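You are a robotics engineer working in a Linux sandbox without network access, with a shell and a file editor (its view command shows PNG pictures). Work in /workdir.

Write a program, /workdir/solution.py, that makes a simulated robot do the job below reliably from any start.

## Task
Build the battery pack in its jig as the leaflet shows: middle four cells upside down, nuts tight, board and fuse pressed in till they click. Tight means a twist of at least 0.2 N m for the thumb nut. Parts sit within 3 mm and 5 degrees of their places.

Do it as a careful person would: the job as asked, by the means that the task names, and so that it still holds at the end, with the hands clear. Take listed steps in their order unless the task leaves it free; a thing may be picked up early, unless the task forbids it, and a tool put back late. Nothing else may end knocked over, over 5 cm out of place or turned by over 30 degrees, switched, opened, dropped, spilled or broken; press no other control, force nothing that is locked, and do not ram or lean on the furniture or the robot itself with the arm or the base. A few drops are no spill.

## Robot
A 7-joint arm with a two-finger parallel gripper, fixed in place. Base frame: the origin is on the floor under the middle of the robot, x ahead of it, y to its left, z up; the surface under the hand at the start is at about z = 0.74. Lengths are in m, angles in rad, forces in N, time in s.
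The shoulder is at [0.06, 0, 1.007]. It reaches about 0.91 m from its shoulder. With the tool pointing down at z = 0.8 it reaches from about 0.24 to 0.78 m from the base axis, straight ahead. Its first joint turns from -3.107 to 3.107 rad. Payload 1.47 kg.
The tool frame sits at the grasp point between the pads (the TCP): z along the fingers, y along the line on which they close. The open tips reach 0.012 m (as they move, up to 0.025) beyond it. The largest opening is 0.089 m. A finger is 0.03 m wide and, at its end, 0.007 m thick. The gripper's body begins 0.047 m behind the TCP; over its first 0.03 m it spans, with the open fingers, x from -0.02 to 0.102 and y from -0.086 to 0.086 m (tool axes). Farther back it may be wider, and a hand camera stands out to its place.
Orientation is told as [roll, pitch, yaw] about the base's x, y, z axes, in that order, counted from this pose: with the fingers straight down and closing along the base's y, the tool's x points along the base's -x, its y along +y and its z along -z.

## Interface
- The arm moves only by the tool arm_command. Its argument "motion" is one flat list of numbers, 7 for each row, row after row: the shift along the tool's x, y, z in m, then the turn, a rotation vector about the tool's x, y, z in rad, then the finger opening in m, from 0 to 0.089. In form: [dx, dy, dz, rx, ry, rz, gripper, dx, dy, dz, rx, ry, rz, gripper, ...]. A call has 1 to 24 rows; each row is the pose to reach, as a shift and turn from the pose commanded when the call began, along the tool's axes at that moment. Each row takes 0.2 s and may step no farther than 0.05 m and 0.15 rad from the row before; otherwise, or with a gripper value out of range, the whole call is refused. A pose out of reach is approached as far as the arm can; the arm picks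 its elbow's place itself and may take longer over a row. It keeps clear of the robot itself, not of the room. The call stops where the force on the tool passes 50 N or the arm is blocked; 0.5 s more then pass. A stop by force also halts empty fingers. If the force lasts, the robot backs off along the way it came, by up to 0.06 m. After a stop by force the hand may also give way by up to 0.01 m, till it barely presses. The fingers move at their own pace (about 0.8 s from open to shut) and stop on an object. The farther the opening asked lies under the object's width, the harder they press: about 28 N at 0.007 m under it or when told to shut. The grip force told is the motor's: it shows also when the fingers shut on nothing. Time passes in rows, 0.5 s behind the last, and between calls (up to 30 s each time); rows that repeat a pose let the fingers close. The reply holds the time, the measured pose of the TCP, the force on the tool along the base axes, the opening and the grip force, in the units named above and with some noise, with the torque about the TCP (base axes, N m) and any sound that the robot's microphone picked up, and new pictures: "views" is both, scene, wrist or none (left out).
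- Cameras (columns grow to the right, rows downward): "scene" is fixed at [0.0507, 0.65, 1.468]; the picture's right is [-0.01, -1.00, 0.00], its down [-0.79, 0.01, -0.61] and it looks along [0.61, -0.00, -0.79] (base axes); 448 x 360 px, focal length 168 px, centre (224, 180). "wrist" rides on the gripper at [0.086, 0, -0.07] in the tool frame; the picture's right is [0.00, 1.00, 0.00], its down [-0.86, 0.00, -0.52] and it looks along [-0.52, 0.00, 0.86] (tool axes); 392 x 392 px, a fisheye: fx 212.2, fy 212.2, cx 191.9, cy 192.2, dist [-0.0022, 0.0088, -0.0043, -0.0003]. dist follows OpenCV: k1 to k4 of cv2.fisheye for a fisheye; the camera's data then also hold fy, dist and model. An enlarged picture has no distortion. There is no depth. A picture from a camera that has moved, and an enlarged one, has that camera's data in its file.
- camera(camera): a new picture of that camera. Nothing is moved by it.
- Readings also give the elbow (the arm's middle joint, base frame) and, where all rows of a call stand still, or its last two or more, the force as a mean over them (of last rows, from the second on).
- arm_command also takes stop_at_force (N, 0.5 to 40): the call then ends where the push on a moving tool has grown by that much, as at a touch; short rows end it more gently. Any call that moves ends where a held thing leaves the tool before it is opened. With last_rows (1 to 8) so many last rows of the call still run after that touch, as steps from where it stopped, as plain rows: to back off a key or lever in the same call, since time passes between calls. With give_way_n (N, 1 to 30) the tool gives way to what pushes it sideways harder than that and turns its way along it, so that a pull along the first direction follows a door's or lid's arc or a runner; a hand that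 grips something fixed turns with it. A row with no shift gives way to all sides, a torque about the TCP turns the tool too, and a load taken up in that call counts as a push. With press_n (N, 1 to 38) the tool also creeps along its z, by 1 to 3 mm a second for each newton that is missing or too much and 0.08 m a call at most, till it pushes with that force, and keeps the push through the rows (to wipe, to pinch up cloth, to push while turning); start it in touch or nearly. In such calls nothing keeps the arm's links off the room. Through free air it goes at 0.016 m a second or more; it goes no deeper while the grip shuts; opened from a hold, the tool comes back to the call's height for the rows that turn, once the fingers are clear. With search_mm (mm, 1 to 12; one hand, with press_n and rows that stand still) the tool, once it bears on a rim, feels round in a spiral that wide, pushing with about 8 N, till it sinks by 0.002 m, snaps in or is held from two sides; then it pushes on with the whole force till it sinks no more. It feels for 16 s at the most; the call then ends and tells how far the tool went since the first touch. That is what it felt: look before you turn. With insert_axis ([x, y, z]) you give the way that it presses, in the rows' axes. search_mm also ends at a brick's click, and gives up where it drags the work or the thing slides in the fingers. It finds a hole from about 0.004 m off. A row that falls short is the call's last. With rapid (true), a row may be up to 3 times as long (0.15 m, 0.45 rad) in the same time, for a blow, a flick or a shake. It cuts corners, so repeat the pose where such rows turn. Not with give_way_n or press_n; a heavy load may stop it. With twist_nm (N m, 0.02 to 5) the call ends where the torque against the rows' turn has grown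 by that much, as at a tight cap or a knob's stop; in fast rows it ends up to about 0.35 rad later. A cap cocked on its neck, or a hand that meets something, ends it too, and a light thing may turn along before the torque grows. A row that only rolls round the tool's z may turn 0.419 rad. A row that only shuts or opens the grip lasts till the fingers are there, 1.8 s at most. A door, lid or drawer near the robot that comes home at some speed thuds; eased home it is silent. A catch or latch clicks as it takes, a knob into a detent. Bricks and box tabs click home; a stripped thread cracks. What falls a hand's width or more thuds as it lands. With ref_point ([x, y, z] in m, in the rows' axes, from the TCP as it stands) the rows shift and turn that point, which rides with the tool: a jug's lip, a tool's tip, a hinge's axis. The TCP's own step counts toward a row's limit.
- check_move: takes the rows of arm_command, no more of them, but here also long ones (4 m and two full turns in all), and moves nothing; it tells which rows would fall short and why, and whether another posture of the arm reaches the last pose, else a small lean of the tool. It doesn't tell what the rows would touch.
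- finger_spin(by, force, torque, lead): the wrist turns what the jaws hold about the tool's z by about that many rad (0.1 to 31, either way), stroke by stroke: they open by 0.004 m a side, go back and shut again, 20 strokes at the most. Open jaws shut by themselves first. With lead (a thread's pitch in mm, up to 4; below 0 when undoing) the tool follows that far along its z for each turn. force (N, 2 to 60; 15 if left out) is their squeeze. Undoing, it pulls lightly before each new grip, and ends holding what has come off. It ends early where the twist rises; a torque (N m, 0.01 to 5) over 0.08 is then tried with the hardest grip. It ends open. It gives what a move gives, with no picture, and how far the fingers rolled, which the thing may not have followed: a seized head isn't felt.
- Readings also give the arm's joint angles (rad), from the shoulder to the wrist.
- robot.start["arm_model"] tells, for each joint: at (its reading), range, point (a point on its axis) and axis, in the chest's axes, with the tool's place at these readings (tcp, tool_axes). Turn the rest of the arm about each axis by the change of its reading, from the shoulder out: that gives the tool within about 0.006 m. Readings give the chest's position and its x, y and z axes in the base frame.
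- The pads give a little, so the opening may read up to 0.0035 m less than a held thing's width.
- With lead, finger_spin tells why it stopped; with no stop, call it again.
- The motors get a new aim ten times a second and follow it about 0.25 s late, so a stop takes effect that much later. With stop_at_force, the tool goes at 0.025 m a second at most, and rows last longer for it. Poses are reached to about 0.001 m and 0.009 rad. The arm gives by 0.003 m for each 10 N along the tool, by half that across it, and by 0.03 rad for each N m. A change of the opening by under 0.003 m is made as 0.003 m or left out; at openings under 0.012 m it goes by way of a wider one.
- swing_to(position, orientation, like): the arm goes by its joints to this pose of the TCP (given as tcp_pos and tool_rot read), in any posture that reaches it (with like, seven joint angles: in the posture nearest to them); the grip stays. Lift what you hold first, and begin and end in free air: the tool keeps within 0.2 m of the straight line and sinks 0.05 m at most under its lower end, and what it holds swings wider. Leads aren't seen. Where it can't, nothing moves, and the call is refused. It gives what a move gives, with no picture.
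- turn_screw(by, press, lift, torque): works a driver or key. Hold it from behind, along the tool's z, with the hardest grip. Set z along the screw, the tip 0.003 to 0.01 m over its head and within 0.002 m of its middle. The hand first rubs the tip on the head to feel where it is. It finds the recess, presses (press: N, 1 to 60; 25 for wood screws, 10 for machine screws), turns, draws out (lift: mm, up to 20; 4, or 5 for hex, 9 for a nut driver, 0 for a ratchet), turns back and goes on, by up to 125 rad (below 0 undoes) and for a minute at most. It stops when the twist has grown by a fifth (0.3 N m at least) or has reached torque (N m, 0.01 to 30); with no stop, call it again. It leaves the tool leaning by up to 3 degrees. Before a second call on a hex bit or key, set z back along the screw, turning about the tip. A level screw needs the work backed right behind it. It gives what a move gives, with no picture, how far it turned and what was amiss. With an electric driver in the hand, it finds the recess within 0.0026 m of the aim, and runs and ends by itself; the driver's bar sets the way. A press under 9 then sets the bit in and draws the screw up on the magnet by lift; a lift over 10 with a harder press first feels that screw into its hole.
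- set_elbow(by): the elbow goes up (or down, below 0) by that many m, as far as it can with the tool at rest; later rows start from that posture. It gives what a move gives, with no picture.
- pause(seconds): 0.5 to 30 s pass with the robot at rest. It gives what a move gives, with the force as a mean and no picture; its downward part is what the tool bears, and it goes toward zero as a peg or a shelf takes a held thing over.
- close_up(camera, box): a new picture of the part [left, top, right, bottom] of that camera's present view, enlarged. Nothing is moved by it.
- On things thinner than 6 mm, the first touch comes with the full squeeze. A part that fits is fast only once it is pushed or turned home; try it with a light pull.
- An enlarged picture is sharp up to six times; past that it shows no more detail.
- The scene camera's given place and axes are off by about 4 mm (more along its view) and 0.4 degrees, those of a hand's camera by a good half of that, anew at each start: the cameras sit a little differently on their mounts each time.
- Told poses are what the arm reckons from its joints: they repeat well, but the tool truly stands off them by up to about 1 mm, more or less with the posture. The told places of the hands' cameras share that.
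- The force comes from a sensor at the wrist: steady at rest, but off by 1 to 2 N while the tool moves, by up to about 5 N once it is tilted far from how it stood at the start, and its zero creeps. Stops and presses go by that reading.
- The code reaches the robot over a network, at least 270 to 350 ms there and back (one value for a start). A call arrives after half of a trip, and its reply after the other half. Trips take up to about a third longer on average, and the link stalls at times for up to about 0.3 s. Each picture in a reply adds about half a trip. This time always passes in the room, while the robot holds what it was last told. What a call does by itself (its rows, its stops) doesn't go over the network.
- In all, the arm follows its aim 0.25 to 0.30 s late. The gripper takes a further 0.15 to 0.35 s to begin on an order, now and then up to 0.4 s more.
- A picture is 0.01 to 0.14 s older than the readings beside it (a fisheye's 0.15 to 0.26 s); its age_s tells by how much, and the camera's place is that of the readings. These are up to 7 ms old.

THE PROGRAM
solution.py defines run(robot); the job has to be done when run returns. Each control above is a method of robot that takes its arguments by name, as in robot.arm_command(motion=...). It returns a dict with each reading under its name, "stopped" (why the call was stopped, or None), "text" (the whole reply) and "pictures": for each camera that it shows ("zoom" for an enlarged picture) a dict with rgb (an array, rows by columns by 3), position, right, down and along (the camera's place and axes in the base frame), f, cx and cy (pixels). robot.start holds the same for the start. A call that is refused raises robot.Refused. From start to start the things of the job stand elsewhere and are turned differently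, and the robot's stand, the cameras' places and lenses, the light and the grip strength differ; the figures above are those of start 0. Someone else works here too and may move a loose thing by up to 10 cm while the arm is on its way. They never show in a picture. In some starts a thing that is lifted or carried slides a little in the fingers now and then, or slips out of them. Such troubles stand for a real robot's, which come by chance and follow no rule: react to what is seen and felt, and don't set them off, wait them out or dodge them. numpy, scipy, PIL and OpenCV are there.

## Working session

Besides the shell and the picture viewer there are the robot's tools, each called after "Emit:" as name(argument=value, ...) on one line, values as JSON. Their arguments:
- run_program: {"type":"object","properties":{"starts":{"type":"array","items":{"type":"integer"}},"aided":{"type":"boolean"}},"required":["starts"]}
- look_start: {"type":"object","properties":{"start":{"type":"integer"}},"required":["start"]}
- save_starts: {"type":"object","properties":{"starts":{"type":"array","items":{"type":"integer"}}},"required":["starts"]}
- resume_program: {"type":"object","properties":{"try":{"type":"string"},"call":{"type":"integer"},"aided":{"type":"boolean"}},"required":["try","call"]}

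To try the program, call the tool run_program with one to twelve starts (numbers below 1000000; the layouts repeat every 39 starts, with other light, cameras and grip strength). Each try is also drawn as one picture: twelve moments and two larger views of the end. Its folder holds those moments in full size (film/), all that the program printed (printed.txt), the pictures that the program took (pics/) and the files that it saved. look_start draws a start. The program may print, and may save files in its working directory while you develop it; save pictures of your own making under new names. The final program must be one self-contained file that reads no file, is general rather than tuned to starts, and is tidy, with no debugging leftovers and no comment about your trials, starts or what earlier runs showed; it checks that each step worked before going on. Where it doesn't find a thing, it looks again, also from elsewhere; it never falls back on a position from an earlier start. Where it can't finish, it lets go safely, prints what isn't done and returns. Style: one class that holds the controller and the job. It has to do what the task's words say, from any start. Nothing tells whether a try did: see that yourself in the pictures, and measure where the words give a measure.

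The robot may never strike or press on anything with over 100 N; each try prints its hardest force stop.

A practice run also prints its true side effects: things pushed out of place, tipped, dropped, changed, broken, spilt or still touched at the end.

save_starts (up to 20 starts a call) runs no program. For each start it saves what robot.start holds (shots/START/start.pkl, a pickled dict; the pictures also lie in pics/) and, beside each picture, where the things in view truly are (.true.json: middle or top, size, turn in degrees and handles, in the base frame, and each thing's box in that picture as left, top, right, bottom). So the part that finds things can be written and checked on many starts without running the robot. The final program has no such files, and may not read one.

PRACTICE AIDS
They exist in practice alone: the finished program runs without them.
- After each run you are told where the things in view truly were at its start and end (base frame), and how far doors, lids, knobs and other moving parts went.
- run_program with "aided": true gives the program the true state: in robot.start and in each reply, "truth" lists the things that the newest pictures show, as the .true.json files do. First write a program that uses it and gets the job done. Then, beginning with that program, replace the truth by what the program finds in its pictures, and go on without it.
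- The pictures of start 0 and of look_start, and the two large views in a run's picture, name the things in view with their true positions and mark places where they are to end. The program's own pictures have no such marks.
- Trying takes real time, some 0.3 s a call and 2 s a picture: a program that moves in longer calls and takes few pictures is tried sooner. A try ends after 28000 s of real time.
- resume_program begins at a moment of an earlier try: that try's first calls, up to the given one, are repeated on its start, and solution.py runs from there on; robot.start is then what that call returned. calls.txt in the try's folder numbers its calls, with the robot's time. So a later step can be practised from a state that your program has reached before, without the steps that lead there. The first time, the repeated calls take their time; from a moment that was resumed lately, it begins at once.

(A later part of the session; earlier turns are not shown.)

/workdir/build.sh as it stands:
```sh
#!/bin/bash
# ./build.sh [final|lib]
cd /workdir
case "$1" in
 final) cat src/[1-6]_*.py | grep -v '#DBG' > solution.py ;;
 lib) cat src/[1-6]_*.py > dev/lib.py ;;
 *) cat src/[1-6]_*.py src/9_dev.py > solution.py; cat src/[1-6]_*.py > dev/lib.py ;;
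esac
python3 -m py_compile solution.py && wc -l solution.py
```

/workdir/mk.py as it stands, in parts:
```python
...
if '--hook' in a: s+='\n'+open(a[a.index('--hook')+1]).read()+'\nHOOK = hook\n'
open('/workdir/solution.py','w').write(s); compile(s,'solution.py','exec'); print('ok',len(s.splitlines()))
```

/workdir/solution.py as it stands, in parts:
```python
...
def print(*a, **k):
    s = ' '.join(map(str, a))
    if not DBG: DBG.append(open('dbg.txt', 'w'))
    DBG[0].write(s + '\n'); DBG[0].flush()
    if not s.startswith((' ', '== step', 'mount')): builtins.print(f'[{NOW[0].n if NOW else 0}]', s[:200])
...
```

```bash
cd /workdir; ./build.sh final; awk 'length>120{print FILENAME": "FNR": "length}' solution.py; python3 -m pyflakes solution.py 2>&1 | head; python3 - <<'P'
import ast,re,collections
s=open('/workdir/solution.py').read(); t=ast.parse(s)
names=collections.Counter(re.findall(r'[A-Za-z_][A-Za-z_0-9]*',re.sub(r'""".*?"""','',s,flags=re.S)))
for n in ast.walk(t):
    if isinstance(n,ast.FunctionDef):
        if names[n.name]<2: print('unused def',n.name)
        used={x.id for x in ast.walk(n) if isinstance(x,ast.Name) and isinstance(x.ctx,ast.Load)}
        for a in n.args.args:
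            if a.arg not in used and a.arg!='self': print('unused arg',n.name,a.arg)
        for x in ast.walk(n):
            if isinstance(x,ast.Name) and isinstance(x.ctx,ast.Store) and x.id not in used and x.id!='_': print('unused var',n.name,x.id)
for n in t.body:
    if isinstance(n,ast.Assign):
        for x in ast.walk(n):
            if isinstance(x,ast.Name) and isinstance(x.ctx,ast.Store) and names[x.id]<2: print('unused const',x.id)
    if isinstance(n,(ast.Import,ast.ImportFrom)):
        for a in n.names:
            if names[a.asname or a.name]<2: print('unused import',a.name)
print([n.name for n in t.body if isinstance(n,ast.ClassDef)])
P
grep -n "print(\|open(\|DBG\|debug\|trace_" solution.py; sed -n 1,94p src/1_geom.py
```

```text
1955 solution.py
python3.13: No module named pyflakes
unused arg leaflet_edges eye
unused def run
unused def __init__
['PackBuilder']
1940:                    print(f"{name}: {trouble}")
1951:        print("Not done: " + ", ".join(undone) if undone else "The pack is built.")
"""Builds the battery pack in its jig, in the order of the leaflet.

The parts are found by colour in the wrist camera's pictures and then measured by fitting their
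edges. Poses are 4 x 4 matrices in the base frame. A part's frame has z up as the part sits in the
pack, x towards the pack's red end and its origin in the middle of its foot.
"""
import re
from contextlib import contextmanager, suppress
from functools import lru_cache
from itertools import product
from types import SimpleNamespace

import cv2
import numpy as np
from numpy.linalg import inv, norm
from scipy.spatial.transform import Rotation

MM = 0.001
TABLE = 0.74
OPEN = 0.089
FINGERS_DOWN = np.diag([-1.0, 1.0, -1.0])
STRAIGHT_ELBOW = 0.4
MAST = np.array([-0.11, 0.19])


# ---------------------------------------------------------------- geometry

def twist(v):
    """The pose that shifts by v[:3] and turns by the rotation vector v[3:]."""
    T = np.eye(4)
    T[:3, :3] = cv2.Rodrigues(np.array(v[3:], float))[0]
    T[:3, 3] = v[:3]
    return T


def untwist(T):
    return np.r_[T[:3, 3], Rotation.from_matrix(T[:3, :3]).as_rotvec()]


def pose(x=0.0, y=0.0, z=0.0, yaw=0.0):
    return twist([x, y, z, 0, 0, yaw])


def pitch(degrees):
    return twist([0, 0, 0, 0, np.radians(degrees), 0])


def raised(T, by):
    return pose(z=by) @ T


def apply(T, points):
    return np.asarray(points) @ T[:3, :3].T + T[:3, 3]


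def wrap(angle):
    return (angle + np.pi) % (2 * np.pi) - np.pi


def yaw_of(T):
    """The way that a frame's x points, told by its y, which stays level when it is tilted."""
    return np.arctan2(-T[0, 1], T[1, 1])


def upright(T):
    return abs(T[2, 2]) > 0.9


def angle_between(A, B):
    return np.arccos(np.clip(((A[:3, :3] * B[:3, :3]).sum() - 1) / 2, -1, 1))


def apart(A, B):
    return norm(A[:2, 3] - B[:2, 3])


def tool_pose(x, y, z, heading, tilt=0.0):
    """Fingers down and the camera towards heading; a tilt (degrees) lifts the camera's side."""
    return pose(x, y, z, heading + np.pi) @ pitch(180 + tilt)


def heading_of(tool):
    return wrap(yaw_of(tool) + np.pi)


def turns(count):
    return np.arange(count) * 2 * np.pi / count


def grid(xs, ys, zs):
    return np.array(list(product(xs, ys, zs)), float) * MM


def box(x0, x1, y0, y1, z0, z1, rounding=0.0):
```

```bash
cd /workdir; cat src/3_vision.py
```

```text
# ---------------------------------------------------------------- pictures

MAT_COLOUR = np.array([76, 130, 102]) / 255
PLAN_REACH = 0.42


def camera_pose(picture):
    T = np.eye(4)
    T[:3, :3] = Rotation.from_matrix(np.c_[picture["right"], picture["down"], picture["along"]]).as_matrix()
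    T[:3, 3] = picture["position"]
    return T


def make_view(picture, camera):
    return SimpleNamespace(image=picture["rgb"].astype(np.float32) / 255, camera=camera, blockers=[],
                           f=np.array([picture["f"], picture.get("fy", picture["f"])]),
                           centre=np.array([picture["cx"], picture["cy"]]) - 0.5,
                           dist=picture["dist"] if picture.get("model") == "fisheye" else None)


def bent(dist, angle):
    return np.polyval([*dist[::-1], 1], angle ** 2)


def project(view, points):
    p = (points - view.camera[:3, 3]) @ view.camera[:3, :3]
    if view.dist is None:
        return view.centre + view.f * p[..., :2] / np.maximum(p[..., 2:], 1e-6)
    radius = norm(p[..., :2], axis=-1, keepdims=True) + 1e-12
    angle = np.arctan2(radius, p[..., 2:])
    return view.centre + view.f * p[..., :2] / radius * angle * bent(view.dist, np.minimum(angle, 1.3))


def rays(view, pixels):
    """Unit rays through these pixels, in the camera's axes."""
    xy = (pixels - view.centre) / view.f
    radius = norm(xy, axis=-1, keepdims=True) + 1e-12
    angle = np.arctan(radius) if view.dist is None else radius / bent(view.dist, radius / bent(view.dist, radius))
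    return np.concatenate([xy / radius * np.sin(angle), np.cos(angle)], -1)


def in_picture(view, points):
    pixels = project(view, points)
    inside = (pixels > 4).all(-1) & (pixels < np.array(view.image.shape[1::-1]) - 5).all(-1)
    return inside if view.dist is None else inside & (norm(pixels - view.centre, axis=-1) < 1.0 * view.f[0])


def in_sight(view, points, owner=None):
    """Which points are in the picture and hidden by nothing that is known, but for their owner."""
    seen = in_picture(view, points)
    for thing, T, solids in view.blockers:
        if thing is not owner or thing is None:
            back = inv(T)
            eye, local = apply(back, view.camera[:3, 3]), apply(back, points)
            for solid in solids:
                seen &= ~hides(solid, eye, local)
    return seen


def steep(view, points, slope):
    """Which points lie no farther aside of the camera than this many times their depth under it."""
    way = points - view.camera[:3, 3]
    return norm(way[:, :2], axis=1) < -way[:, 2] * slope


def colours_of(image):
    """The colour class of each pixel, with the green mat as the standard for cast and exposure."""
    r, g, b = np.moveaxis(image, -1, 0)
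    green = (g > 1.3 * r) & (g > 1.08 * b) & (g > 0.2)
    if green.sum() > 2000:
        image = image * (MAT_COLOUR / np.median(image[green], 0)).astype(np.float32)
    hue, strength, value = np.moveaxis(cv2.cvtColor(image, cv2.COLOR_RGB2HSV), -1, 0)
    classes = np.array([RED, ORANGE, YELLOW, OTHER, MAT, TEAL, BLUE, OTHER, RED], np.uint16)
    colours = classes[np.digitize(hue, [11, 36, 70, 115, 170, 203, 250, 330])]
    colours[strength < 0.23] = GREY
    colours[(value < 0.2) | ((value < 0.38) & (strength < 0.3))] = DARK
    return colours


def shows(view, points, colours):
    """The share of these points that show one of these colours."""
    pixels = project(view, points)[None].astype(np.float32)
    return (cv2.remap(colours_of(view.image), pixels, None, cv2.INTER_NEAREST) & colours > 0).mean()


def plan_of(view, hidden):
    """The picture's colours laid out on the table's plane, a mm to a pixel; 0 where nothing shows."""
    steps = np.arange(-PLAN_REACH, PLAN_REACH, MM)
    x, y = np.meshgrid(steps + view.camera[0, 3], steps + view.camera[1, 3], indexing="ij")
    pixels = project(view, np.stack([x, y, np.full_like(x, TABLE)], -1)).astype(np.float32)
    shown = cv2.remap((~hidden).astype(np.uint8), pixels, None, cv2.INTER_NEAREST) > 0
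    image = cv2.remap(cv2.GaussianBlur(view.image, (0, 0), 0.5), pixels, None, cv2.INTER_LINEAR)
    colours = colours_of(image * shown[..., None]) * shown
    colours[[0, -1]] = colours[:, [0, -1]] = 0
    return colours


def on_plan(view, places, heights):
    """The plan's colours for points at these places (x + iy) and heights."""
    eye, last = view.camera[:3, 3], len(view.plan) - 1
    scale = (eye[2] - TABLE) / np.maximum(eye[2] - heights, 0.01) / MM
    at = (places - eye[0] - 1j * eye[1]) * scale + (PLAN_REACH / MM + 0.5) * (1 + 1j)
    return view.plan[np.clip(at.real, 0, last).astype(int), np.clip(at.imag, 0, last).astype(int)]


def match(view, points, colours, spots, yaws):
    """The share of these marks that show their colours, for each spot and yaw."""
    places = (points[:, 0] + 1j * points[:, 1]) * np.exp(1j * yaws)[:, None] + spots @ [[1], [1j]]
    shown = on_plan(view, places, points[:, 2])
    return ((shown & colours) > 0).sum(1) / np.maximum((shown > 0).sum(1), 0.75 * len(points))


def candidates(view, part, height, least):
    """Poses, best first, at which the marks of a part resting at this height agree with the view."""
    rest, symmetry = raised(part.rest, height), part.symmetry if upright(part.rest) else 1
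    marks = [(apply(rest, points), colours) for points, colours in part.marks]
    (anchor, *_), colour = marks[0]
    size = max(norm(points[:, :2], axis=1).max() for points, _ in marks)
    stride = int(np.clip(size / 0.012, 2, 6))
    area = (view.plan & colour > 0).astype(np.uint8)
    if size > 0.03:
        area -= cv2.erode(area, np.ones((19, 19), np.uint8))
    eye = view.camera[:3, 3]
    seeds = np.argwhere(area[::stride, ::stride]) * stride * MM - PLAN_REACH
    seeds = seeds * (eye[2] - anchor[2]) / (eye[2] - TABLE) + eye[:2]
    count = int(np.clip(size / 0.0012, 24, 120)) // symmetry if symmetry else 1
    yaws = np.repeat(turns(count) / max(symmetry, 1), len(seeds))
    arm = (anchor[0] + 1j * anchor[1]) * np.exp(1j * yaws)
    spots, score = np.tile(seeds, (count, 1)) - np.c_[arm.real, arm.imag], np.ones(len(yaws))
    for group in marks:
        score = score * match(view, *group, spots, yaws)
        spots, yaws, score = spots[score > least], yaws[score > least], score[score > least]
    found = []
    while len(score) and len(found) < 20:
        best = score.argmax()
        near = norm(spots - spots[best], axis=1) < max(0.5 * size, 0.012)
        turn = wrap((yaws - yaws[best]) * symmetry) / max(symmetry, 1)
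        alike = near & (score > 0.85 * score[best]) & (np.abs(turn) < 0.4)
        found.append((score[best], pose(*spots[alike].mean(0), 0, yaws[best] + turn[alike].mean()) @ rest))
        spots, yaws, score = spots[~near], yaws[~near], score[~near]
    return found


def trace(view, thing, T, reach):
    """Seeks a thing's edges in a view, within reach (m) of where the pose T puts them.

    Gives the edge points that are in sight, for each the normal (camera axes) of the plane of sight
    through the edge that was found, and whether one was found.
    """
    eye = view.camera[:3, 3]
    rows = np.vstack(thing.part.edges(apply(inv(T), eye) / MM))
    rows = rows[in_sight(view, apply(T, rows[:, :3]), thing)]
    if not len(rows):
        return rows[:, :3], rows[:, :3], np.zeros(0, bool)
    points = apply(T, rows[:, :3])
    pixels = project(view, points)
    along = project(view, points + 1e-4 * rows[:, 3:6] @ T[:3, :3].T) - pixels
    along /= norm(along, axis=1, keepdims=True) + 1e-12
    across = along[:, ::-1] * [1, -1]
    outward = project(view, points + 1e-4 * rows[:, 6:9] @ T[:3, :3].T) - pixels
    across *= np.where((outward * across).sum(1, keepdims=True) < 0, -1, 1)
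    reach = max(1.5, reach * view.f[0] / norm(points - eye, axis=1).mean())
    offsets = np.arange(-reach - 1.5, reach + 1.6, 0.5)
    at = pixels[:, None] + offsets[:, None] * across[:, None]
    profile = sum(cv2.remap(view.image, (at + k * along[:, None]).astype(np.float32), None, cv2.INTER_CUBIC)
                  for k in (-1, 0, 1)) / 3
    step, offsets = profile[:, :-4] - profile[:, 4:], offsets[3:-3]
    step = np.where(rows[:, 9:].any(1)[:, None], (step * rows[:, None, 9:]).sum(2), norm(step, axis=2) / 1.7)
    before, here, after = step[:, :-2], step[:, 1:-1], step[:, 2:]
    peaks = here * (here >= before) * (here > after)
    best = np.arange(len(rows)), (peaks * np.exp(-0.5 * (offsets / reach) ** 2)).argmax(1)
    bend = np.minimum(before[best] - 2 * here[best] + after[best], -1e-6)
    hit = pixels + (offsets[best[1]] + np.clip((before[best] - after[best]) / bend, -1, 1) / 4)[:, None] * across
    normals = np.cross(rays(view, hit - along), rays(view, hit + along))
    return rows[:, :3], normals / (norm(normals, axis=1, keepdims=True) + 1e-12), peaks[best] > 0.035


def misses(view, T, points, normals):
    """By how many pixels points miss their planes of sight, and how a twist of the base frame about
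    its origin changes that."""
    points, normals = apply(T, points), normals @ view.camera[:3, :3].T
    way = points - view.camera[:3, 3]
    scale = view.f[0] / norm(way, axis=1)
    return (way * normals).sum(1) * scale, points, normals * scale[:, None]


def slopes(frame, points, normals):
    """The change of the misses with a twist of the points in this frame."""
    return np.c_[normals @ frame[:3, :3], np.cross(points - frame[:3, 3], normals) @ frame[:3, :3]]


def weights(view, miss, found, points, reach):
    width = np.maximum(0.6, 0.35 * reach * view.f[0] / norm(points - view.camera[:3, 3], axis=1))
    return found / (1 + (miss / width) ** 2) ** 2 / width ** 2


def fit(views, thing, T, slack, reach=0.004, frame=None):
    """Fits a thing's edges to views, from the pose T on. Gives the pose and the share of edges met.

    slack tells how far it may shift and turn on each axis of the frame (else: level, at the thing).
    """
    frame = pose(*T[:3, 3]) if frame is None else frame
    stiffness, change = 1 / np.maximum(slack, 1e-7) ** 2, np.zeros(6)
    start = inv(frame) @ T
    for reach in np.geomspace(reach, 0.0005, 4):
        traces = [trace(view, thing, T, reach) for view in views]
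        for _ in range(4):
            normal, pull, met = np.diag(stiffness), -stiffness * change, []
            for view, (local, normals, found) in zip(views, traces):
                miss, points, normals = misses(view, T, local, normals)
                J = slopes(frame @ pose(*change[:3]), points, normals)
                w = weights(view, miss, found, points, reach) * min(1, 12 / max(len(miss), 1))
                normal, pull = normal + J.T @ (J * w[:, None]), pull - J.T @ (w * miss)
                met += list(found & (np.abs(miss) < 0.6 + view.f[0] / 1000))
            change = change + np.linalg.solve(normal, pull)
            T = frame @ twist(change) @ start
    return T, sum(met) / max(len(met), 15)


def best_fit(view, thing, guesses, slack, reach):
    return max((fit([view], thing, guess, slack, reach) for guess in guesses), key=lambda result: result[1])


def nut_guesses(view, T):
    """Poses on its hub, head and edge at which a nut would show about where it does at the pose T."""
    seen, floor = apply(T, [0, 0, 0.0095]), apply(T, NUT.corners)[:, 2].min()
    way, guesses = view.camera[:3, 3] - seen, []
    for rest, yaws in ((NUT.rest, [0]), (ON_HEAD, [0]), (ON_EDGE, turns(12))):
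        place = seen + way / way[2] * (floor + apply(rest, [0, 0, 0.0095])[2] - seen[2])
        guesses += [pose(*(place + shift)[:2], floor, yaw) @ rest
                    for yaw, shift in product(yaws, [np.zeros(3), *circle(4.5, 0, 6 if len(yaws) == 1 else 3)])]
    return guesses


def patch_planes(view, colours, near):
    """Outward normals of planes of sight that touch the patch of these colours next to a point."""
    mask = cv2.morphologyEx((colours_of(view.image) & colours > 0).astype(np.uint8), cv2.MORPH_OPEN, np.ones((5, 5)))
    _, labels, stats, middles = cv2.connectedComponentsWithStats(mask)
    merit = stats[1:, cv2.CC_STAT_AREA] / (norm(middles[1:] - project(view, near), axis=1) + 40) ** 2
    if not len(merit):
        return np.zeros((0, 3))
    pixels, outs = np.argwhere(labels == merit.argmax() + 1)[:, ::-1], circle(1 / MM, 0, 24)[:, :2]
    rim, along = pixels[(pixels @ outs.T).argmax(0)], outs[:, ::-1] * [1, -1]
    normals = np.cross(rays(view, rim - along), rays(view, rim + along))
    return normals / norm(normals, axis=1, keepdims=True) @ view.camera[:3, :3].T


def fit_block(views, half, colours, near):
    """The pose of a block, with these half sizes, that fills its patches in the views, and its miss (m)."""
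    normals = [patch_planes(view, colours, near) for view in views]
    if min(map(len, normals)) == 0:
        return pose(*near), np.inf
    offsets = np.concatenate([n @ view.camera[:3, 3] for n, view in zip(normals, views)])
    normals, attitudes = np.vstack(normals), Rotation.random(20000, random_state=0).as_matrix()
    offsets = offsets - np.abs(normals @ attitudes) @ half
    middles = offsets @ np.linalg.pinv(normals).T
    miss = np.abs(middles @ normals.T - offsets).mean(1)
    T = pose(*middles[miss.argmin()])
    T[:3, :3] = attitudes[miss.argmin()]
    return T, miss.min()


def fit_mount(views, jig):
    """Fits the jig's pose and the error of the camera's mount to views from several sides.

    Each view also gets a small error of its own, as the arm doesn't stand quite where it reckons.
    """
    told, T, error = [view.camera for view in views], jig.pose, np.zeros((len(views) + 1, 6))
    slack = np.r_[[0.01] * 3, 1e-7, 1e-7, 0.05, [0.002] * 3, [0.004] * 3,
                  np.tile([0.0002] * 3 + [0.0003] * 3, len(views))]
    guesses = [pose(*shift) @ T for shift in grid((-7, 0, 7), (-7, 0, 7), [0])]
    apparent = [best_fit(view, jig, guesses, [0.005, 0.005, 0.005, 0.005, 0.005, 0.05], 0.005)[0] for view in views]
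    traces = [trace(view, jig, seen, 0.001) for view, seen in zip(views, apparent)]
    for reach in (0.02, 0.002, 0.001, 0.0006, 0.0005):
        for _ in range(4):
            normal, pull, met = np.diag(1 / slack ** 2), -np.r_[np.zeros(6), error.ravel()] / slack ** 2, []
            for k, (view, (local, normals, found)) in enumerate(zip(views, traces)):
                miss, points, normals = misses(view, T, local, normals)
                J = np.zeros((len(miss), len(slack)))
                J[:, :6] = slopes(T, points, normals)
                J[:, 6:12] = J[:, 12 + 6 * k:18 + 6 * k] = -slopes(view.camera, points, normals)
                w = weights(view, miss, found, points, reach)
                normal, pull = normal + J.T @ (J * w[:, None]), pull - J.T @ (w * miss)
                met += list(found & (np.abs(miss) < 1))
            change = np.linalg.solve(normal, pull)
            T, error = T @ twist(change[:6]), error + change[6:].reshape(-1, 6)
            for view, camera, own in zip(views, told, error[1:]):
                view.camera = camera @ twist(error[0] + own)
        traces = [trace(view, jig, T, min(reach, 0.001)) for view in views]
    print('mount', (error[0] * 1000).round(2), 'own', np.abs(error[1:] * 1000).max(0).round(2))  #DBG
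    return T, twist(error[0]), np.mean(met)
```

```bash
cd /workdir && ls && wc -l src/*.py && cat build.sh && grep -n "except" src/*.py
```

```text
__pycache__
build.sh
dev
lg.sh
mk.py
mont.py
ov.py
pics
runs
shots
solution.py
src
start0
sum.sh
   236 src/1_geom.py
   301 src/2_parts.py
   293 src/3_vision.py
   263 src/4_arm.py
   297 src/5_see.py
   580 src/6_job.py
   124 src/9_dev.py
  2094 total
#!/bin/bash
# ./build.sh [final|lib]
cd /workdir
case "$1" in
 final) cat src/[1-6]_*.py | grep -v '#DBG' > solution.py ;;
 lib) cat src/[1-6]_*.py > dev/lib.py ;;
 *) cat src/[1-6]_*.py src/9_dev.py > solution.py; cat src/[1-6]_*.py > dev/lib.py ;;
esac
python3 -m py_compile solution.py && wc -l solution.py
src/4_arm.py:56:        except self.robot.Refused as refusal:
src/4_arm.py:166:            except RuntimeError:
src/6_job.py:564:                except RuntimeError as trouble:
src/9_dev.py:33:            except s.Refused as e:
```

```bash
cd /workdir && cat src/6_job.py
```

```text
    # ------------------------------------------------------------ handling

    def find(self, *parts):
        """The loose things of these kinds, the surest first; looks round if none is beyond doubt."""
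        for search in range(3):
            known = [thing for part in parts for thing in sorted(self.loose(part), key=lambda thing: -thing.score)]
            known.sort(key=lambda thing: thing.doubts)
            if known and known[0].doubts <= search + 1:
                return [thing for thing in known if thing.doubts == known[0].doubts]
            if search < 2:
                self.grip(OPEN)
                self.survey(wide=search > 0)
        raise RuntimeError(f"no {parts[0].name} is to be seen")

    def confirm(self, thing):
        """Makes sure from where the hand is that a thing lies where the map has it, and measures it."""
        self.look()
        if not any(other is thing for other in self.things):
            raise RuntimeError(f"the {thing.part.name} isn't where it was")
        if not self.measure(thing):
            thing.doubts += 1
            raise RuntimeError(f"the {thing.part.name} doesn't look like one from near by")

    def inspect(self, thing):
        """Goes to look at a thing from above."""
        self.opening = max(self.opening, 0.05)
        self.travel(self.viewpoints(apply(thing.pose, thing.part.corners.mean(0)), 0.22)[0])
        self.confirm(thing)

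    def take(self, thing, grasps):
        """Picks a thing up. Tells whether there was room for one of these grasps."""
        for looks in range(5):
            way = next(self.ways_to_take(thing, grasps), None)
            if way is None:
                return False
            tool = way[0] @ way[1].tool
            if looks and apart(self.aim, tool) < 0.015 and angle_between(self.aim, tool) < 0.3:
                self.seize(thing, *way)
                self.rise()
                return True
            self.opening = max(self.opening, 0.05)
            self.travel(raised(tool, HOVER))
            self.confirm(thing)
        raise RuntimeError(f"the {thing.part.name} doesn't stay put")

    def seize(self, thing, T, grasp, spare):
        """Comes down on a thing at the pose T from just over it, grips it and lifts it a little."""
        tool, self.opening = T @ grasp.tool, grasp.width + spare
        over = raised(tool, HOVER)
        self.follow(self.line(self.aim, over, 0.03) + self.line(over, raised(tool, 0.03), 0.008))
        if self.feel(tool) > 0.002 and self.feel(tool, 3) > 0.002:
            self.shunned.append(tool)
            self.move(raised(self.aim, HOVER))
            raise RuntimeError(f"the fingers met something on their way down to the {thing.part.name}")
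        self.grip(grasp.width - 0.012)
        if self.is_empty(grasp) or self.gap > grasp.width + 0.003:
            self.grip(grasp.width + spare)
            self.move(raised(self.aim, HOVER))
            raise RuntimeError(f"the fingers didn't close on the {thing.part.name}")
        centred = grasp.tool @ twist(-untwist(inv(self.tool) @ tool) * [1, 0, 1, 0, 1, 0])
        self.held, self.grasp = thing, SimpleNamespace(tool=centred, width=grasp.width)
        thing.in_pack = False
        self.move(raised(self.aim, 0.025), 0.008)

    def retake(self, thing, way):
        """Picks up a thing that has just been measured."""
        self.travel(raised(way[0] @ way[1].tool, HOVER))
        self.seize(thing, *way)
        self.rise()

    def let_go(self, spare=0.01):
        """Opens the fingers a little and draws them up off the thing."""
        thing, self.held = self.held, None
        self.grip(self.grasp.width + spare)
        across = self.aim[:3, 1]
        self.move(pose(*0.02 * ([0, 0, 1] - across * across[2])) @ self.aim, 0.01)
        return thing

    def set_down(self, part, then=()):
        """Sets the held thing on a free spot of the mat as this part, so that a grasp of then fits it."""
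        for _ in range(4):
            T = next(self.places_for(part, then), None)
            if T is None:
                break
            self.travel(raised(T @ self.grasp.tool, HOVER))
            self.look()
            self.check_hold()
            tool = T @ self.grasp.tool
            if self.has_room(raised(tool, 0.002), self.grasp.width, 0.01) and self.has_berth(self.held, T, 0.009):
                self.move(raised(tool, 0.03))
                if self.feel(raised(tool, -0.003), 3, 0.002) < 0.01:
                    thing = self.let_go()
                    thing.part, thing.pose, thing.doubts = part, T, 0
                    return thing
                self.move(raised(tool, HOVER))
            self.avoided.append(T[:2, 3])
        raise RuntimeError(f"there is no free spot for the {part.name}")

    def has_berth(self, thing, T, margin):
        """Whether a thing at this pose on the mat keeps this far from the others."""
        return self.room(apply(raised(T, margin + MM), thing.part.skin), thing) > margin

    def places_for(self, part, then):
        corners = apply(part.rest, part.corners)
        for margin in (0.012, 0.002):
            for spot in self.free_spots(np.abs(corners[:, :2]).max(0).min() + 2 * margin):
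                poses = [pose(*spot, TABLE, yaw) @ part.rest for yaw in turns(12)]
                for T in sorted(poses, key=lambda T: angle_between(T @ self.grasp.tool, self.aim)):
                    tools = [raised(T @ self.grasp.tool, 0.002)] + [T @ grasp.tool for grasp in then[:1]]
                    if self.is_mat(apply(T, part.skin)) and self.has_berth(self.held, T, 0.01 + margin) and all(
                            self.has_room(tool, grasp.width, SPARE + margin) and self.reaches(tool)
                            for tool, grasp in zip(tools, [self.grasp, *then])):
                        yield T

    def is_mat(self, points):
        return self.mat[self.on_map(points[:, :2])].mean() > 0.9

    def ways_to_shove(self, thing):
        """Poses of the fingertips behind a thing, and shifts after which the hand can take it."""
        points = apply(thing.pose, thing.part.skin)
        foot = np.r_[points[:, :2].mean(0), max(points[:, 2].min(), TABLE)]
        out = foot[:2] - self.arm.points[0, :2]
        walls = [wall for wall in self.things
                 if wall is not thing and distance_to(wall.part.solids[0], apply(inv(wall.pose), points)).min() < 0.03]
        headings = [yaw_of(wall.pose) + turn for wall in walls for turn in turns(4)]
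        headings += [np.arctan2(out[1], out[0]) + turn for turn in sorted(wrap(turns(24)), key=abs)]
        for length, heading in product((0.03, 0.07, 0.13, 0.2), headings):
            back, side = pose(yaw=heading)[:3, :2].T
            shifts = [pose(*-back * way) for way in np.linspace(0, length, 7)]
            if not (all(self.has_berth(thing, shift @ thing.pose, 0.0001) for shift in shifts[2:])
                    and self.is_mat(apply(shifts[-1], points))):
                continue
            behind = foot + back * (((points - foot) @ back).max() + 0.005)
            tools = (fingertips_at(behind + side * aside * MM + back * 0.004 * np.tan(np.radians(tilt)), heading, tilt)
                     for aside in (0, 4, -4, 8, -8, 12, -12) for tilt in (10, 30, 45, 55))
            tool = next((tool for tool in tools if all(self.has_room(raised(shift @ tool, 0.002), RAKE, 0, thing)
                                                       for shift in shifts) and self.reaches(tool)), None)
            if tool is not None and any(self.ways_to_take(thing, thing.part.grasps + thing.part.rough, shifts[-1])):
                yield tool, shifts[-1]

    def shove(self, thing):
        """Pushes a thing over the mat with the fingertips, to where the hand can take it."""
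        way = None if thing.part is CELL else next(self.ways_to_shove(thing), None)
        if way is None:
            raise RuntimeError(f"there is no room to take the {thing.part.name}")
        tool, shift = way
        self.grip(RAKE)
        self.travel(raised(tool, 0.025))
        if self.feel(raised(tool, -0.003), 3, 0.002) < 0.005:
            start = raised(self.aim, 0.002)
            self.follow([start, start])
            self.follow(self.line(start, shift @ start, 0.004), stop_at_force=8)
            thing.pose = pose(*(self.tool - start)[:2, 3] * 0.85) @ thing.pose
        else:
            self.shunned.append(tool)
        self.move(self.aim @ pose(z=-0.03), 0.01)
        self.inspect(thing)

    def topple(self, fuse, face):
        """Tips a fuse that stands on the mat over its face. Tells whether the fingertips had room for that."""
        for side, turn in product((1, -1), turns(4)):
            way = side * face[:2] / norm(face[:2])
            tool = fingertips_at(np.r_[fuse.pose[:2, 3], TABLE + 0.009], np.arctan2(way[1], way[0]) + turn)
            start, end, beyond = (pose(*way * length) @ tool for length in (-0.026, 0.002, 0.025))
            if self.reaches(start) and all(self.has_room(raised(T, -0.006), 0, 0) for T in (start, tool, beyond)):
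                self.grip(0)
                self.travel(raised(start, 0.03))
                self.feel(start, 3)
                self.follow(self.line(self.aim, end, 0.004), stop_at_force=4)
                return True
        return False

    def lay_flat(self, fuse):
        """Sees to a fuse that doesn't lie flat on the mat: topples it, or else carries it to a free spot."""
        axes = self.measure_tumbled(fuse)
        if axes is None:
            return
        if not (abs(axes[0, 2]) < 0.2 and fuse.pose[2, 3] < TABLE + 0.012 and self.topple(fuse, axes[0])):
            heights = np.arange(-4, np.abs(axes[:, 2]) @ FUSE_BODY / MM - 1)
            grasps = (grasp for height, aside in product(heights, (0, 0.002, -0.002))
                      for axis, width in zip(axes, (5, 19)) if abs(axis[2]) < 0.65
                      for grasp in top_grasps(width, height, (0, 4, -4), leans=TILTS + FAR[:1], deep=4,
                                              frame=pose(yaw=np.arctan2(-axis[0], axis[1])) @ pose(y=aside)))
            way = next(self.ways_to_take(fuse, grasps), None)
            if way is None:
                raise RuntimeError("there is no room to take the fuse")
            self.retake(fuse, way)
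            self.set_down(TUMBLED)
        self.forget(fuse)
        self.opening = 0.05
        self.move(raised(self.aim, HOVER))
        self.look()

    def put_aside(self, thing, then=()):
        """Moves a thing, with any grasp, to a free spot where a grasp of then fits it."""
        for tries in range(4):
            if self.take(thing, thing.part.rough + thing.part.grasps):
                return self.set_down(thing.part, then)
            (self.shove if tries else self.inspect)(thing)
        raise RuntimeError(f"there is no room to take the {thing.part.name}")

    def rider_on(self, carrier):
        """A loose thing that lies on this one, if there is any."""
        middle, half, _ = carrier.part.solids[0]
        for thing in sorted(self.things, key=lambda thing: thing.doubts):
            aside = np.abs(apply(inv(carrier.pose), thing.pose[:3, 3]) - middle) - half
            if (self.is_loose(thing) and thing.part not in (*FIXED, carrier.part) and thing.doubts < 2
                    and thing.pose[2, 3] > carrier.pose[2, 3] + 0.003 and aside[:2].max() < 0.005):
                return thing
        return None

    def fetch(self, thing, grasps):
        """Takes a thing with one of these grasps; where none fits, it first moves it to a free spot."""
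        for _ in range(5 if thing.part in CARRIERS else 0):
            self.inspect(thing)
            rider = self.rider_on(thing)
            if rider is None:
                break
            (self.lay_flat if rider.part in (FUSE, TUMBLED) else self.put_aside)(rider)
        if not self.take(thing, grasps):
            self.put_aside(thing, grasps)
            if not self.take(thing, grasps):
                raise RuntimeError(f"there is no room to take the {thing.part.name}")

    # ------------------------------------------------------------ putting parts into the pack

    def placed(self, part, near=None):
        """The thing of this kind that is in the pack (near a pose), if there is one."""
        return next((thing for thing in self.things if thing.part is part and thing.in_pack
                     and (near is None or apart(thing.pose, near) < 0.01)), None)

    def seat(self, x, y, z, base=None):
        """A pose over the jig (mm), in line with a part that is in the pack, if one is given."""
        T = self.placed(base).pose if base else self.jig.pose
        return pose(*T[:2, 3], self.jig.pose[2, 3], yaw_of(T)) @ pose(x * MM, y * MM, z * MM)

    def way_in(self, target, most=0.02):
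        """The pose of the held part in the pack, and how far over it, under most, the fingers have to let go."""
        ways = []
        for T in self.equals(self.held.part, target):
            tool = T @ self.grasp.tool
            if self.reaches(tool):
                drop = next((drop for drop in np.arange(0, most, MM)
                             if self.has_room(raised(tool, drop), self.grasp.width, 0.006)), None)
                if drop is not None:
                    ways.append((drop + 0.001 * abs(posture(self.arm, tool)[6]), len(ways), T, drop))
        if not ways:
            raise RuntimeError(f"there is no way to put the {self.held.part.name} in")
        return min(ways)[2:]

    def bears(self, way, force):
        """Presses with this force at most, and takes the load off. Tells whether the tool sank by less than way."""
        level = self.tool[2, 3] - way
        self.push(force, way + MM)
        borne = self.tool[2, 3] > level
        self.push(0)
        return borne

    def hold_over(self, target, height):
        """Brings the held part to this height over a pose, as it is seen to sit in the fingers."""
        for looks in range(3):
            hover = raised(target @ self.grasp.tool, height)
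            if looks and norm(hover[:3, 3] - self.aim[:3, 3]) < 0.003 and angle_between(hover, self.aim) < 0.03:
                break
            self.travel(hover)
            if not self.check_hold():
                raise RuntimeError(f"the {self.held.part.name} doesn't sit in the fingers as it should")

    def insert(self, target, depth, within=0.00035):
        """Lowers the held part to a pose, where it could be stopped at depth over it by a rim.

        Where it is stopped, it is tried a little to each side. Gives the pose that the part is to have.
        """
        name, (target, drop) = self.held.part.name, self.way_in(target)
        self.hold_over(target, depth + 0.008)
        goal, slack = raised(target @ self.grasp.tool, drop), min(0.003, max(depth / 2, 0.002))
        self.settle(raised(goal, depth + 0.006 - drop), within)
        goal = raised(self.aim, goal[2, 3] - self.aim[2, 3])
        for x, y in PROBES:
            tried = pose(*self.jig.pose[:3, :3] @ [x * MM, y * MM, 0]) @ goal
            if x or y:
                over = raised(tried, self.tool[2, 3] - goal[2, 3] + 0.005)
                self.follow([raised(self.aim, 0.005), over])
            short = self.feel(tried, 5, 0.003 if depth > 0.01 else 0.0015)
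            print('   insert', name, 'drop', drop, 'probe', x, y, 'short', round(short, 4))  #DBG
            if short < slack or not self.bears(short - slack, 8):
                return target
        self.move(raised(goal, depth + 0.01), 0.008)
        raise RuntimeError(f"the {name} doesn't go in")

    def plug(self, seat):
        """Pushes the held fuse into its socket, lined up with it by sight. Gives its pose there.

        As the small grip may slip before the fuse clicks, it is pushed only till the springs hold it.
        """
        seat = self.way_in(seat, 0.004)[0]
        self.hold_over(seat, 0.0145)
        for aside in (0, 0.8, -0.8):
            seen = self.find_socket(seat) @ pose(aside * MM)
            goal = seen @ self.grasp.tool
            self.settle(raised(goal, 0.0095), 0.0003)
            print('   plug', aside, 'settled', (apply(inv(seen), self.held.pose[:3, 3]) / MM).round(2))  #DBG
            height = 0.003 + self.feel(raised(self.aim, -0.0065), 3, 0.0015)
            for force in range(12, 31, 3):
                self.push(force, height - 0.002, goal)
                height = self.tool[2, 3] - goal[2, 3]
                print('   plug', force, (apply(inv(seen), self.held.pose[:3, 3]) / MM).round(2), ((self.force - self.idle) @ seen[:3, :3]).round(1), self.clicked)  #DBG
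                if self.clicked or not 0.002 < height < 0.006:
                    break
            self.push(6)
            print('   plug eased', (apply(inv(seen), self.held.pose[:3, 3]) / MM).round(2), ((self.force - self.idle) @ seen[:3, :3]).round(1), self.clicked)  #DBG
            if height < 0.006:
                return seat if self.clicked else raised(seat, 0.003)
            self.follow([raised(self.aim, 0.005)])
            self.move(raised(goal, 0.0145))
        raise RuntimeError("the fuse doesn't go in")

    def leave(self, target):
        """Lets go of a part in the pack. Tells whether it then sits at its place."""
        thing = self.let_go(0.006)
        thing.pose, thing.in_pack, self.opening = target, True, max(self.opening, 0.05)
        self.move(raised(self.aim, 0.04))
        return self.sits(thing, target)

    def put_in(self, target, depth, within=0.00035):
        """Puts the held part at its place; where it comes to lie askew, it takes it and tries again."""
        thing = self.held
        for _ in range(3):
            seat = self.insert(target, depth, within)
            if self.leave(seat) or self.sits_as_seen_from_above(thing, seat):
                return
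            if thing.score < SEEN:
                self.forget(thing)
                break
            way = next(self.ways_to_take(thing, [self.grasp] + thing.part.grasps), None)
            if way is None:
                break
            self.retake(thing, way)
        raise RuntimeError(f"the {thing.part.name} doesn't sit at its place")

    def press_home(self):
        """Pushes harder and harder till a click is heard; then takes the load off."""
        start = self.tool
        for force in (12, 23, 34, 45):
            self.push(force, over=start)
            print('   push', force, self.tool[:3, 3], self.force, self.clicked)  #DBG
            if self.clicked:
                break
        self.push(0)

    def press_on(self, part, seat):
        """Presses a part home with the fingertips. Tells whether they met it where it should be."""
        top = max((middle + [0, 0, half[2]] for middle, half, _ in part.solids), key=lambda point: point[2])
        tools = [fingertips_at(apply(seat, top), yaw_of(seat) + turn) for turn in turns(4)]
        tool = next((tool for tool in tools if self.reaches(tool)), tools[0])
        self.grip(0)
        self.travel(raised(tool, 0.02))
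        met = 0.002 < self.feel(raised(tool, -0.004), 3, 0.002) < 0.012
        print('   fingertips', round((self.tool - tool)[2, 3], 4))  #DBG
        if met:
            self.press_home()
        self.move(raised(self.aim, 0.03))
        self.grip(0.05)
        self.move(raised(self.aim, 0.03))
        return met

    def click_home(self, thing, seat):
        """Makes sure that a part in the pack has clicked and sits; if not, it is pressed home."""
        seat = min(self.equals(thing.part, seat), key=lambda T: angle_between(T, thing.pose))
        left = thing.pose
        if self.clicked and self.is_seated(thing, seat):
            return
        if thing.score < SEEN:
            self.sits_as_seen_from_above(thing, left)
        if thing.score < SEEN or not self.press_on(thing.part, seat):
            self.forget(thing)
            raise RuntimeError(f"the {thing.part.name} hasn't stayed in its place")
        if not (self.clicked and self.is_seated(thing, seat)):
            raise RuntimeError(f"the {thing.part.name} hasn't clicked home")

    # ------------------------------------------------------------ the steps

    def get_ready(self):
        self.find_jig()
        self.calibrate()
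        self.survey()
        self.build([("making room", self.clear_round_jig)])

    def clear_round_jig(self):
        """Moves a strip away from the jig where the pack, once it has grown, would be in the hand's way."""
        for thing in self.loose(LONG_STRIP) + self.loose(SHORT_STRIP):
            with self.pack_foreseen():
                cramped = not any(self.ways_to_take(thing, thing.part.grasps))
            if cramped and not thing.doubts and self.take(thing, thing.part.grasps + thing.part.rough):
                with self.pack_foreseen():
                    self.set_down(thing.part, thing.part.grasps)

    @contextmanager
    def pack_foreseen(self):
        pack = self.add(PACK, self.jig.pose)
        try:
            yield
        finally:
            self.forget(pack)

    def next_cell(self, grasps):
        """A cell to go on with: one that lies, else one that stands outside the tray, else any."""
        cells = sorted(self.find(CELL, LYING_CELL), key=lambda cell: (
            cell.part is CELL, cell.pose[2, 3] > TABLE + 0.002, apart(cell.pose, self.jig.pose)))
        handy = (cell for cell in cells if cell.part is LYING_CELL or any(self.ways_to_take(cell, grasps)))
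        return next(handy, cells[0])

    def set_cell(self, x, y):
        """Sets a cell in. One that goes upside down is first laid down and then taken by its other end."""
        turned = abs(x) < 25
        cell = self.next_cell(PLUS_END if turned else CELL.grasps)
        if cell.part is CELL and turned:
            self.fetch(cell, PLUS_END)
            self.set_down(LYING_CELL, MINUS_END)
        if cell.part is LYING_CELL:
            self.fetch(cell, MINUS_END if turned else PLUS_END)
        else:
            self.fetch(cell, CELL.grasps)
        self.put_in(self.seat(x, y, 6) @ (UPSIDE_DOWN if turned else np.eye(4)), 0.07, 0.001)

    def set_part(self, part, x, z, depth, base=None):
        self.fetch(self.find(part)[0], part.grasps)
        self.put_in(self.seat(x, 0, z, base), depth)

    def upright_nut(self):
        """A nut that stands on its hub; one that doesn't is turned over, by a quarter at a time."""
        nut = self.find(NUT)[0]
        for _ in range(5):
            self.inspect(nut)
            if nut.part is NUT:
                return nut
            turned = NUT if nut.part is NUT_ON_EDGE else NUT_ON_EDGE
            self.fetch(nut, nut.part.grasps)
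            self.set_down(turned, turned.grasps)
        raise RuntimeError("a nut doesn't come to stand on its hub")

    def set_nut(self, x):
        """Starts a nut on its stud, if there is none yet, and runs it down till it is tight."""
        seat = self.seat(x, 0, 83)
        nut = self.placed(NUT, seat)
        if nut:
            way = next(self.ways_to_take(nut, NUT.grasps), None)
            if way is None:
                raise RuntimeError("there is no room for the fingers round a nut")
            self.opening = way[1].width + way[2]
            self.travel(raised(way[0] @ way[1].tool, 0.02))
            self.feel(way[0] @ way[1].tool)
        else:
            self.fetch(self.upright_nut(), NUT.grasps)
            self.insert(raised(seat, 0.0065), 0.0035)
            if self.tool[2, 2] > -np.cos(0.04):
                raise RuntimeError("the nut has tilted in the fingers")
            self.follow([self.aim @ pose(yaw=0.3 * k) for k in range(1, 8)], press_n=5, twist_nm=0.15)
            nut, self.held = self.held, None
            nut.in_pack = True
        tight = self.tighten(nut, seat)
        self.opening = 0.05
        self.move(raised(self.aim, HOVER), 0.015)
        if not (tight and self.sits(nut, seat)):
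            raise RuntimeError("a nut isn't tight on the lid")

    def tighten(self, nut, seat):
        """Turns the nut between the fingers till it is tight. Tells whether it came tight."""
        axis, home = self.tool[:2, 3], (seat @ NUT.grasps[0].tool)[2, 3]
        for _ in range(6):
            reply = self.call("finger_spin", by=31, lead=1.0, torque=TIGHT)
            self.aim, self.opening = self.tool, self.gap
            nut.pose = raised(seat, max(0, self.tool[2, 3] - home))
            if self.gap < 0.028:
                self.forget(nut)
                break
            slipped_at = re.search(r"about ([\d.]+) N m", reply["stopped"] or "")
            if "rose to the torque" in (reply["stopped"] or "") or (slipped_at and float(slipped_at[1]) > 0.75 * TIGHT):
                return True
            if self.tool[2, 3] < home - 0.002:
                break
            self.settle(tool_pose(*axis, self.tool[2, 3], heading_of(self.tool)), 0.0006)
        return False

    def set_board(self):
        """Presses the board in. It clicks only in line with the lid; if it hasn't, it is put in anew."""
        lid, board = self.placed(LID), self.placed(BOARD)
        if not board:
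            self.fetch(self.find(BOARD)[0], BOARD.grasps)
        elif not self.clicked:
            self.sits_as_seen_from_above(lid, lid.pose)
            self.take(board, BOARD.grasps)
        seat = self.seat(12.5, 0, 83.3, LID)
        if self.held:
            self.clicked = False
            seat = raised(self.insert(raised(seat, 0.004), 0.009), -0.004)
            self.press_home()
            self.leave(seat)
        self.click_home(self.placed(BOARD), seat)

    def flat_fuse(self):
        """The fuse, once it lies flat on the mat."""
        for _ in range(6):
            fuse = self.find(FUSE, TUMBLED)[0]
            if fuse.part is FUSE and not fuse.doubts and fuse.pose[2, 3] < TABLE + 0.006:
                return fuse
            self.lay_flat(fuse)
        raise RuntimeError("the fuse doesn't come to lie flat")

    def set_fuse(self):
        seat = self.seat(16, 0, 91.6, BOARD)
        if not self.placed(FUSE):
            self.fetch(self.flat_fuse(), FUSE.grasps)
            self.clicked = False
            self.leave(self.plug(seat))
        self.click_home(self.placed(FUSE), seat)

    def steps(self):
        return [("finding the jig and the parts", self.get_ready),
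                *[(f"cell {k + 1}", self.set_cell, x, y) for k, (x, y) in enumerate(POCKETS)],
                ("upper cell holder", self.set_part, UPPER, 0, 64, 0.030),
                ("long strip", self.set_part, LONG_STRIP, -25.4, 76, 0.003, UPPER),
                ("short strip", self.set_part, SHORT_STRIP, 50.4, 76, 0.003, UPPER),
                ("lid", self.set_part, LID, 0, 78, 0.019),
                ("first nut", self.set_nut, STUDS[0]),
                ("second nut", self.set_nut, STUDS[1]),
                ("tightening the first nut again", self.set_nut, STUDS[0]),
                ("circuit board", self.set_board),
                ("fuse", self.set_fuse)]

    def recover(self):
        """Frees the hand after a step went wrong, and looks at what is there."""
        if not self.held and self.opening < self.gap - 0.002:
            self.grip(self.gap + 0.008)
        self.rise()
        if self.held:
            self.check_hold()
            self.set_down(self.held.part)
            self.rise()
        self.grip(OPEN)
        self.look()

    def give_up(self):
        """Lets go safely: on a free spot, or else on whatever lies below."""
        with suppress(RuntimeError):
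            self.recover()
        with suppress(RuntimeError):
            if self.held:
                self.feel(raised(self.aim, TABLE - self.body(self.aim)[:, 2].min()), 3)
                self.let_go()

    def build(self, steps):
        """Does the steps in their order. Gives the names of those that aren't done."""
        for done, (name, step, *arguments) in enumerate(steps):
            for attempt in range(ATTEMPTS):
                if attempt % 4 == 0:
                    self.shunned.clear()
                try:
                    if attempt:
                        self.recover()
                    step(*arguments)
                    break
                except RuntimeError as trouble:
                    print(f"{name}: {trouble}")
            else:
                self.give_up()
                return [name for name, *_ in steps[done:]]
        return []

    def work(self):
        undone = self.build(self.steps())
        with suppress(RuntimeError):
            self.rise()
            self.move(raised(self.aim, HOVER))
        print("Not done: " + ", ".join(undone) if undone else "The pack is built.")


def run(robot):
    PackBuilder(robot).work()
```

```bash
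cd /workdir && sed -i 's/                except RuntimeError as trouble:/                except (RuntimeError, ValueError) as trouble:/' src/6_job.py && ./build.sh final && grep -n "truth\|open(\|#DBG\|print(" solution.py; head -40 solution.py
```

```text
1955 solution.py
1940:                    print(f"{name}: {trouble}")
1951:        print("Not done: " + ", ".join(undone) if undone else "The pack is built.")
"""Builds the battery pack in its jig, in the order of the leaflet.

The parts are found by colour in the wrist camera's pictures and then measured by fitting their
edges. Poses are 4 x 4 matrices in the base frame. A part's frame has z up as the part sits in the
pack, x towards the pack's red end and its origin in the middle of its foot.
"""
import re
from contextlib import contextmanager, suppress
from functools import lru_cache
from itertools import product
from types import SimpleNamespace

import cv2
import numpy as np
from numpy.linalg import inv, norm
from scipy.spatial.transform import Rotation

MM = 0.001
TABLE = 0.74
OPEN = 0.089
FINGERS_DOWN = np.diag([-1.0, 1.0, -1.0])
STRAIGHT_ELBOW = 0.4
MAST = np.array([-0.11, 0.19])


# ---------------------------------------------------------------- geometry

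def twist(v):
    """The pose that shifts by v[:3] and turns by the rotation vector v[3:]."""
    T = np.eye(4)
    T[:3, :3] = cv2.Rodrigues(np.array(v[3:], float))[0]
    T[:3, 3] = v[:3]
    return T


def untwist(T):
    return np.r_[T[:3, 3], Rotation.from_matrix(T[:3, :3]).as_rotvec()]


def pose(x=0.0, y=0.0, z=0.0, yaw=0.0):
```

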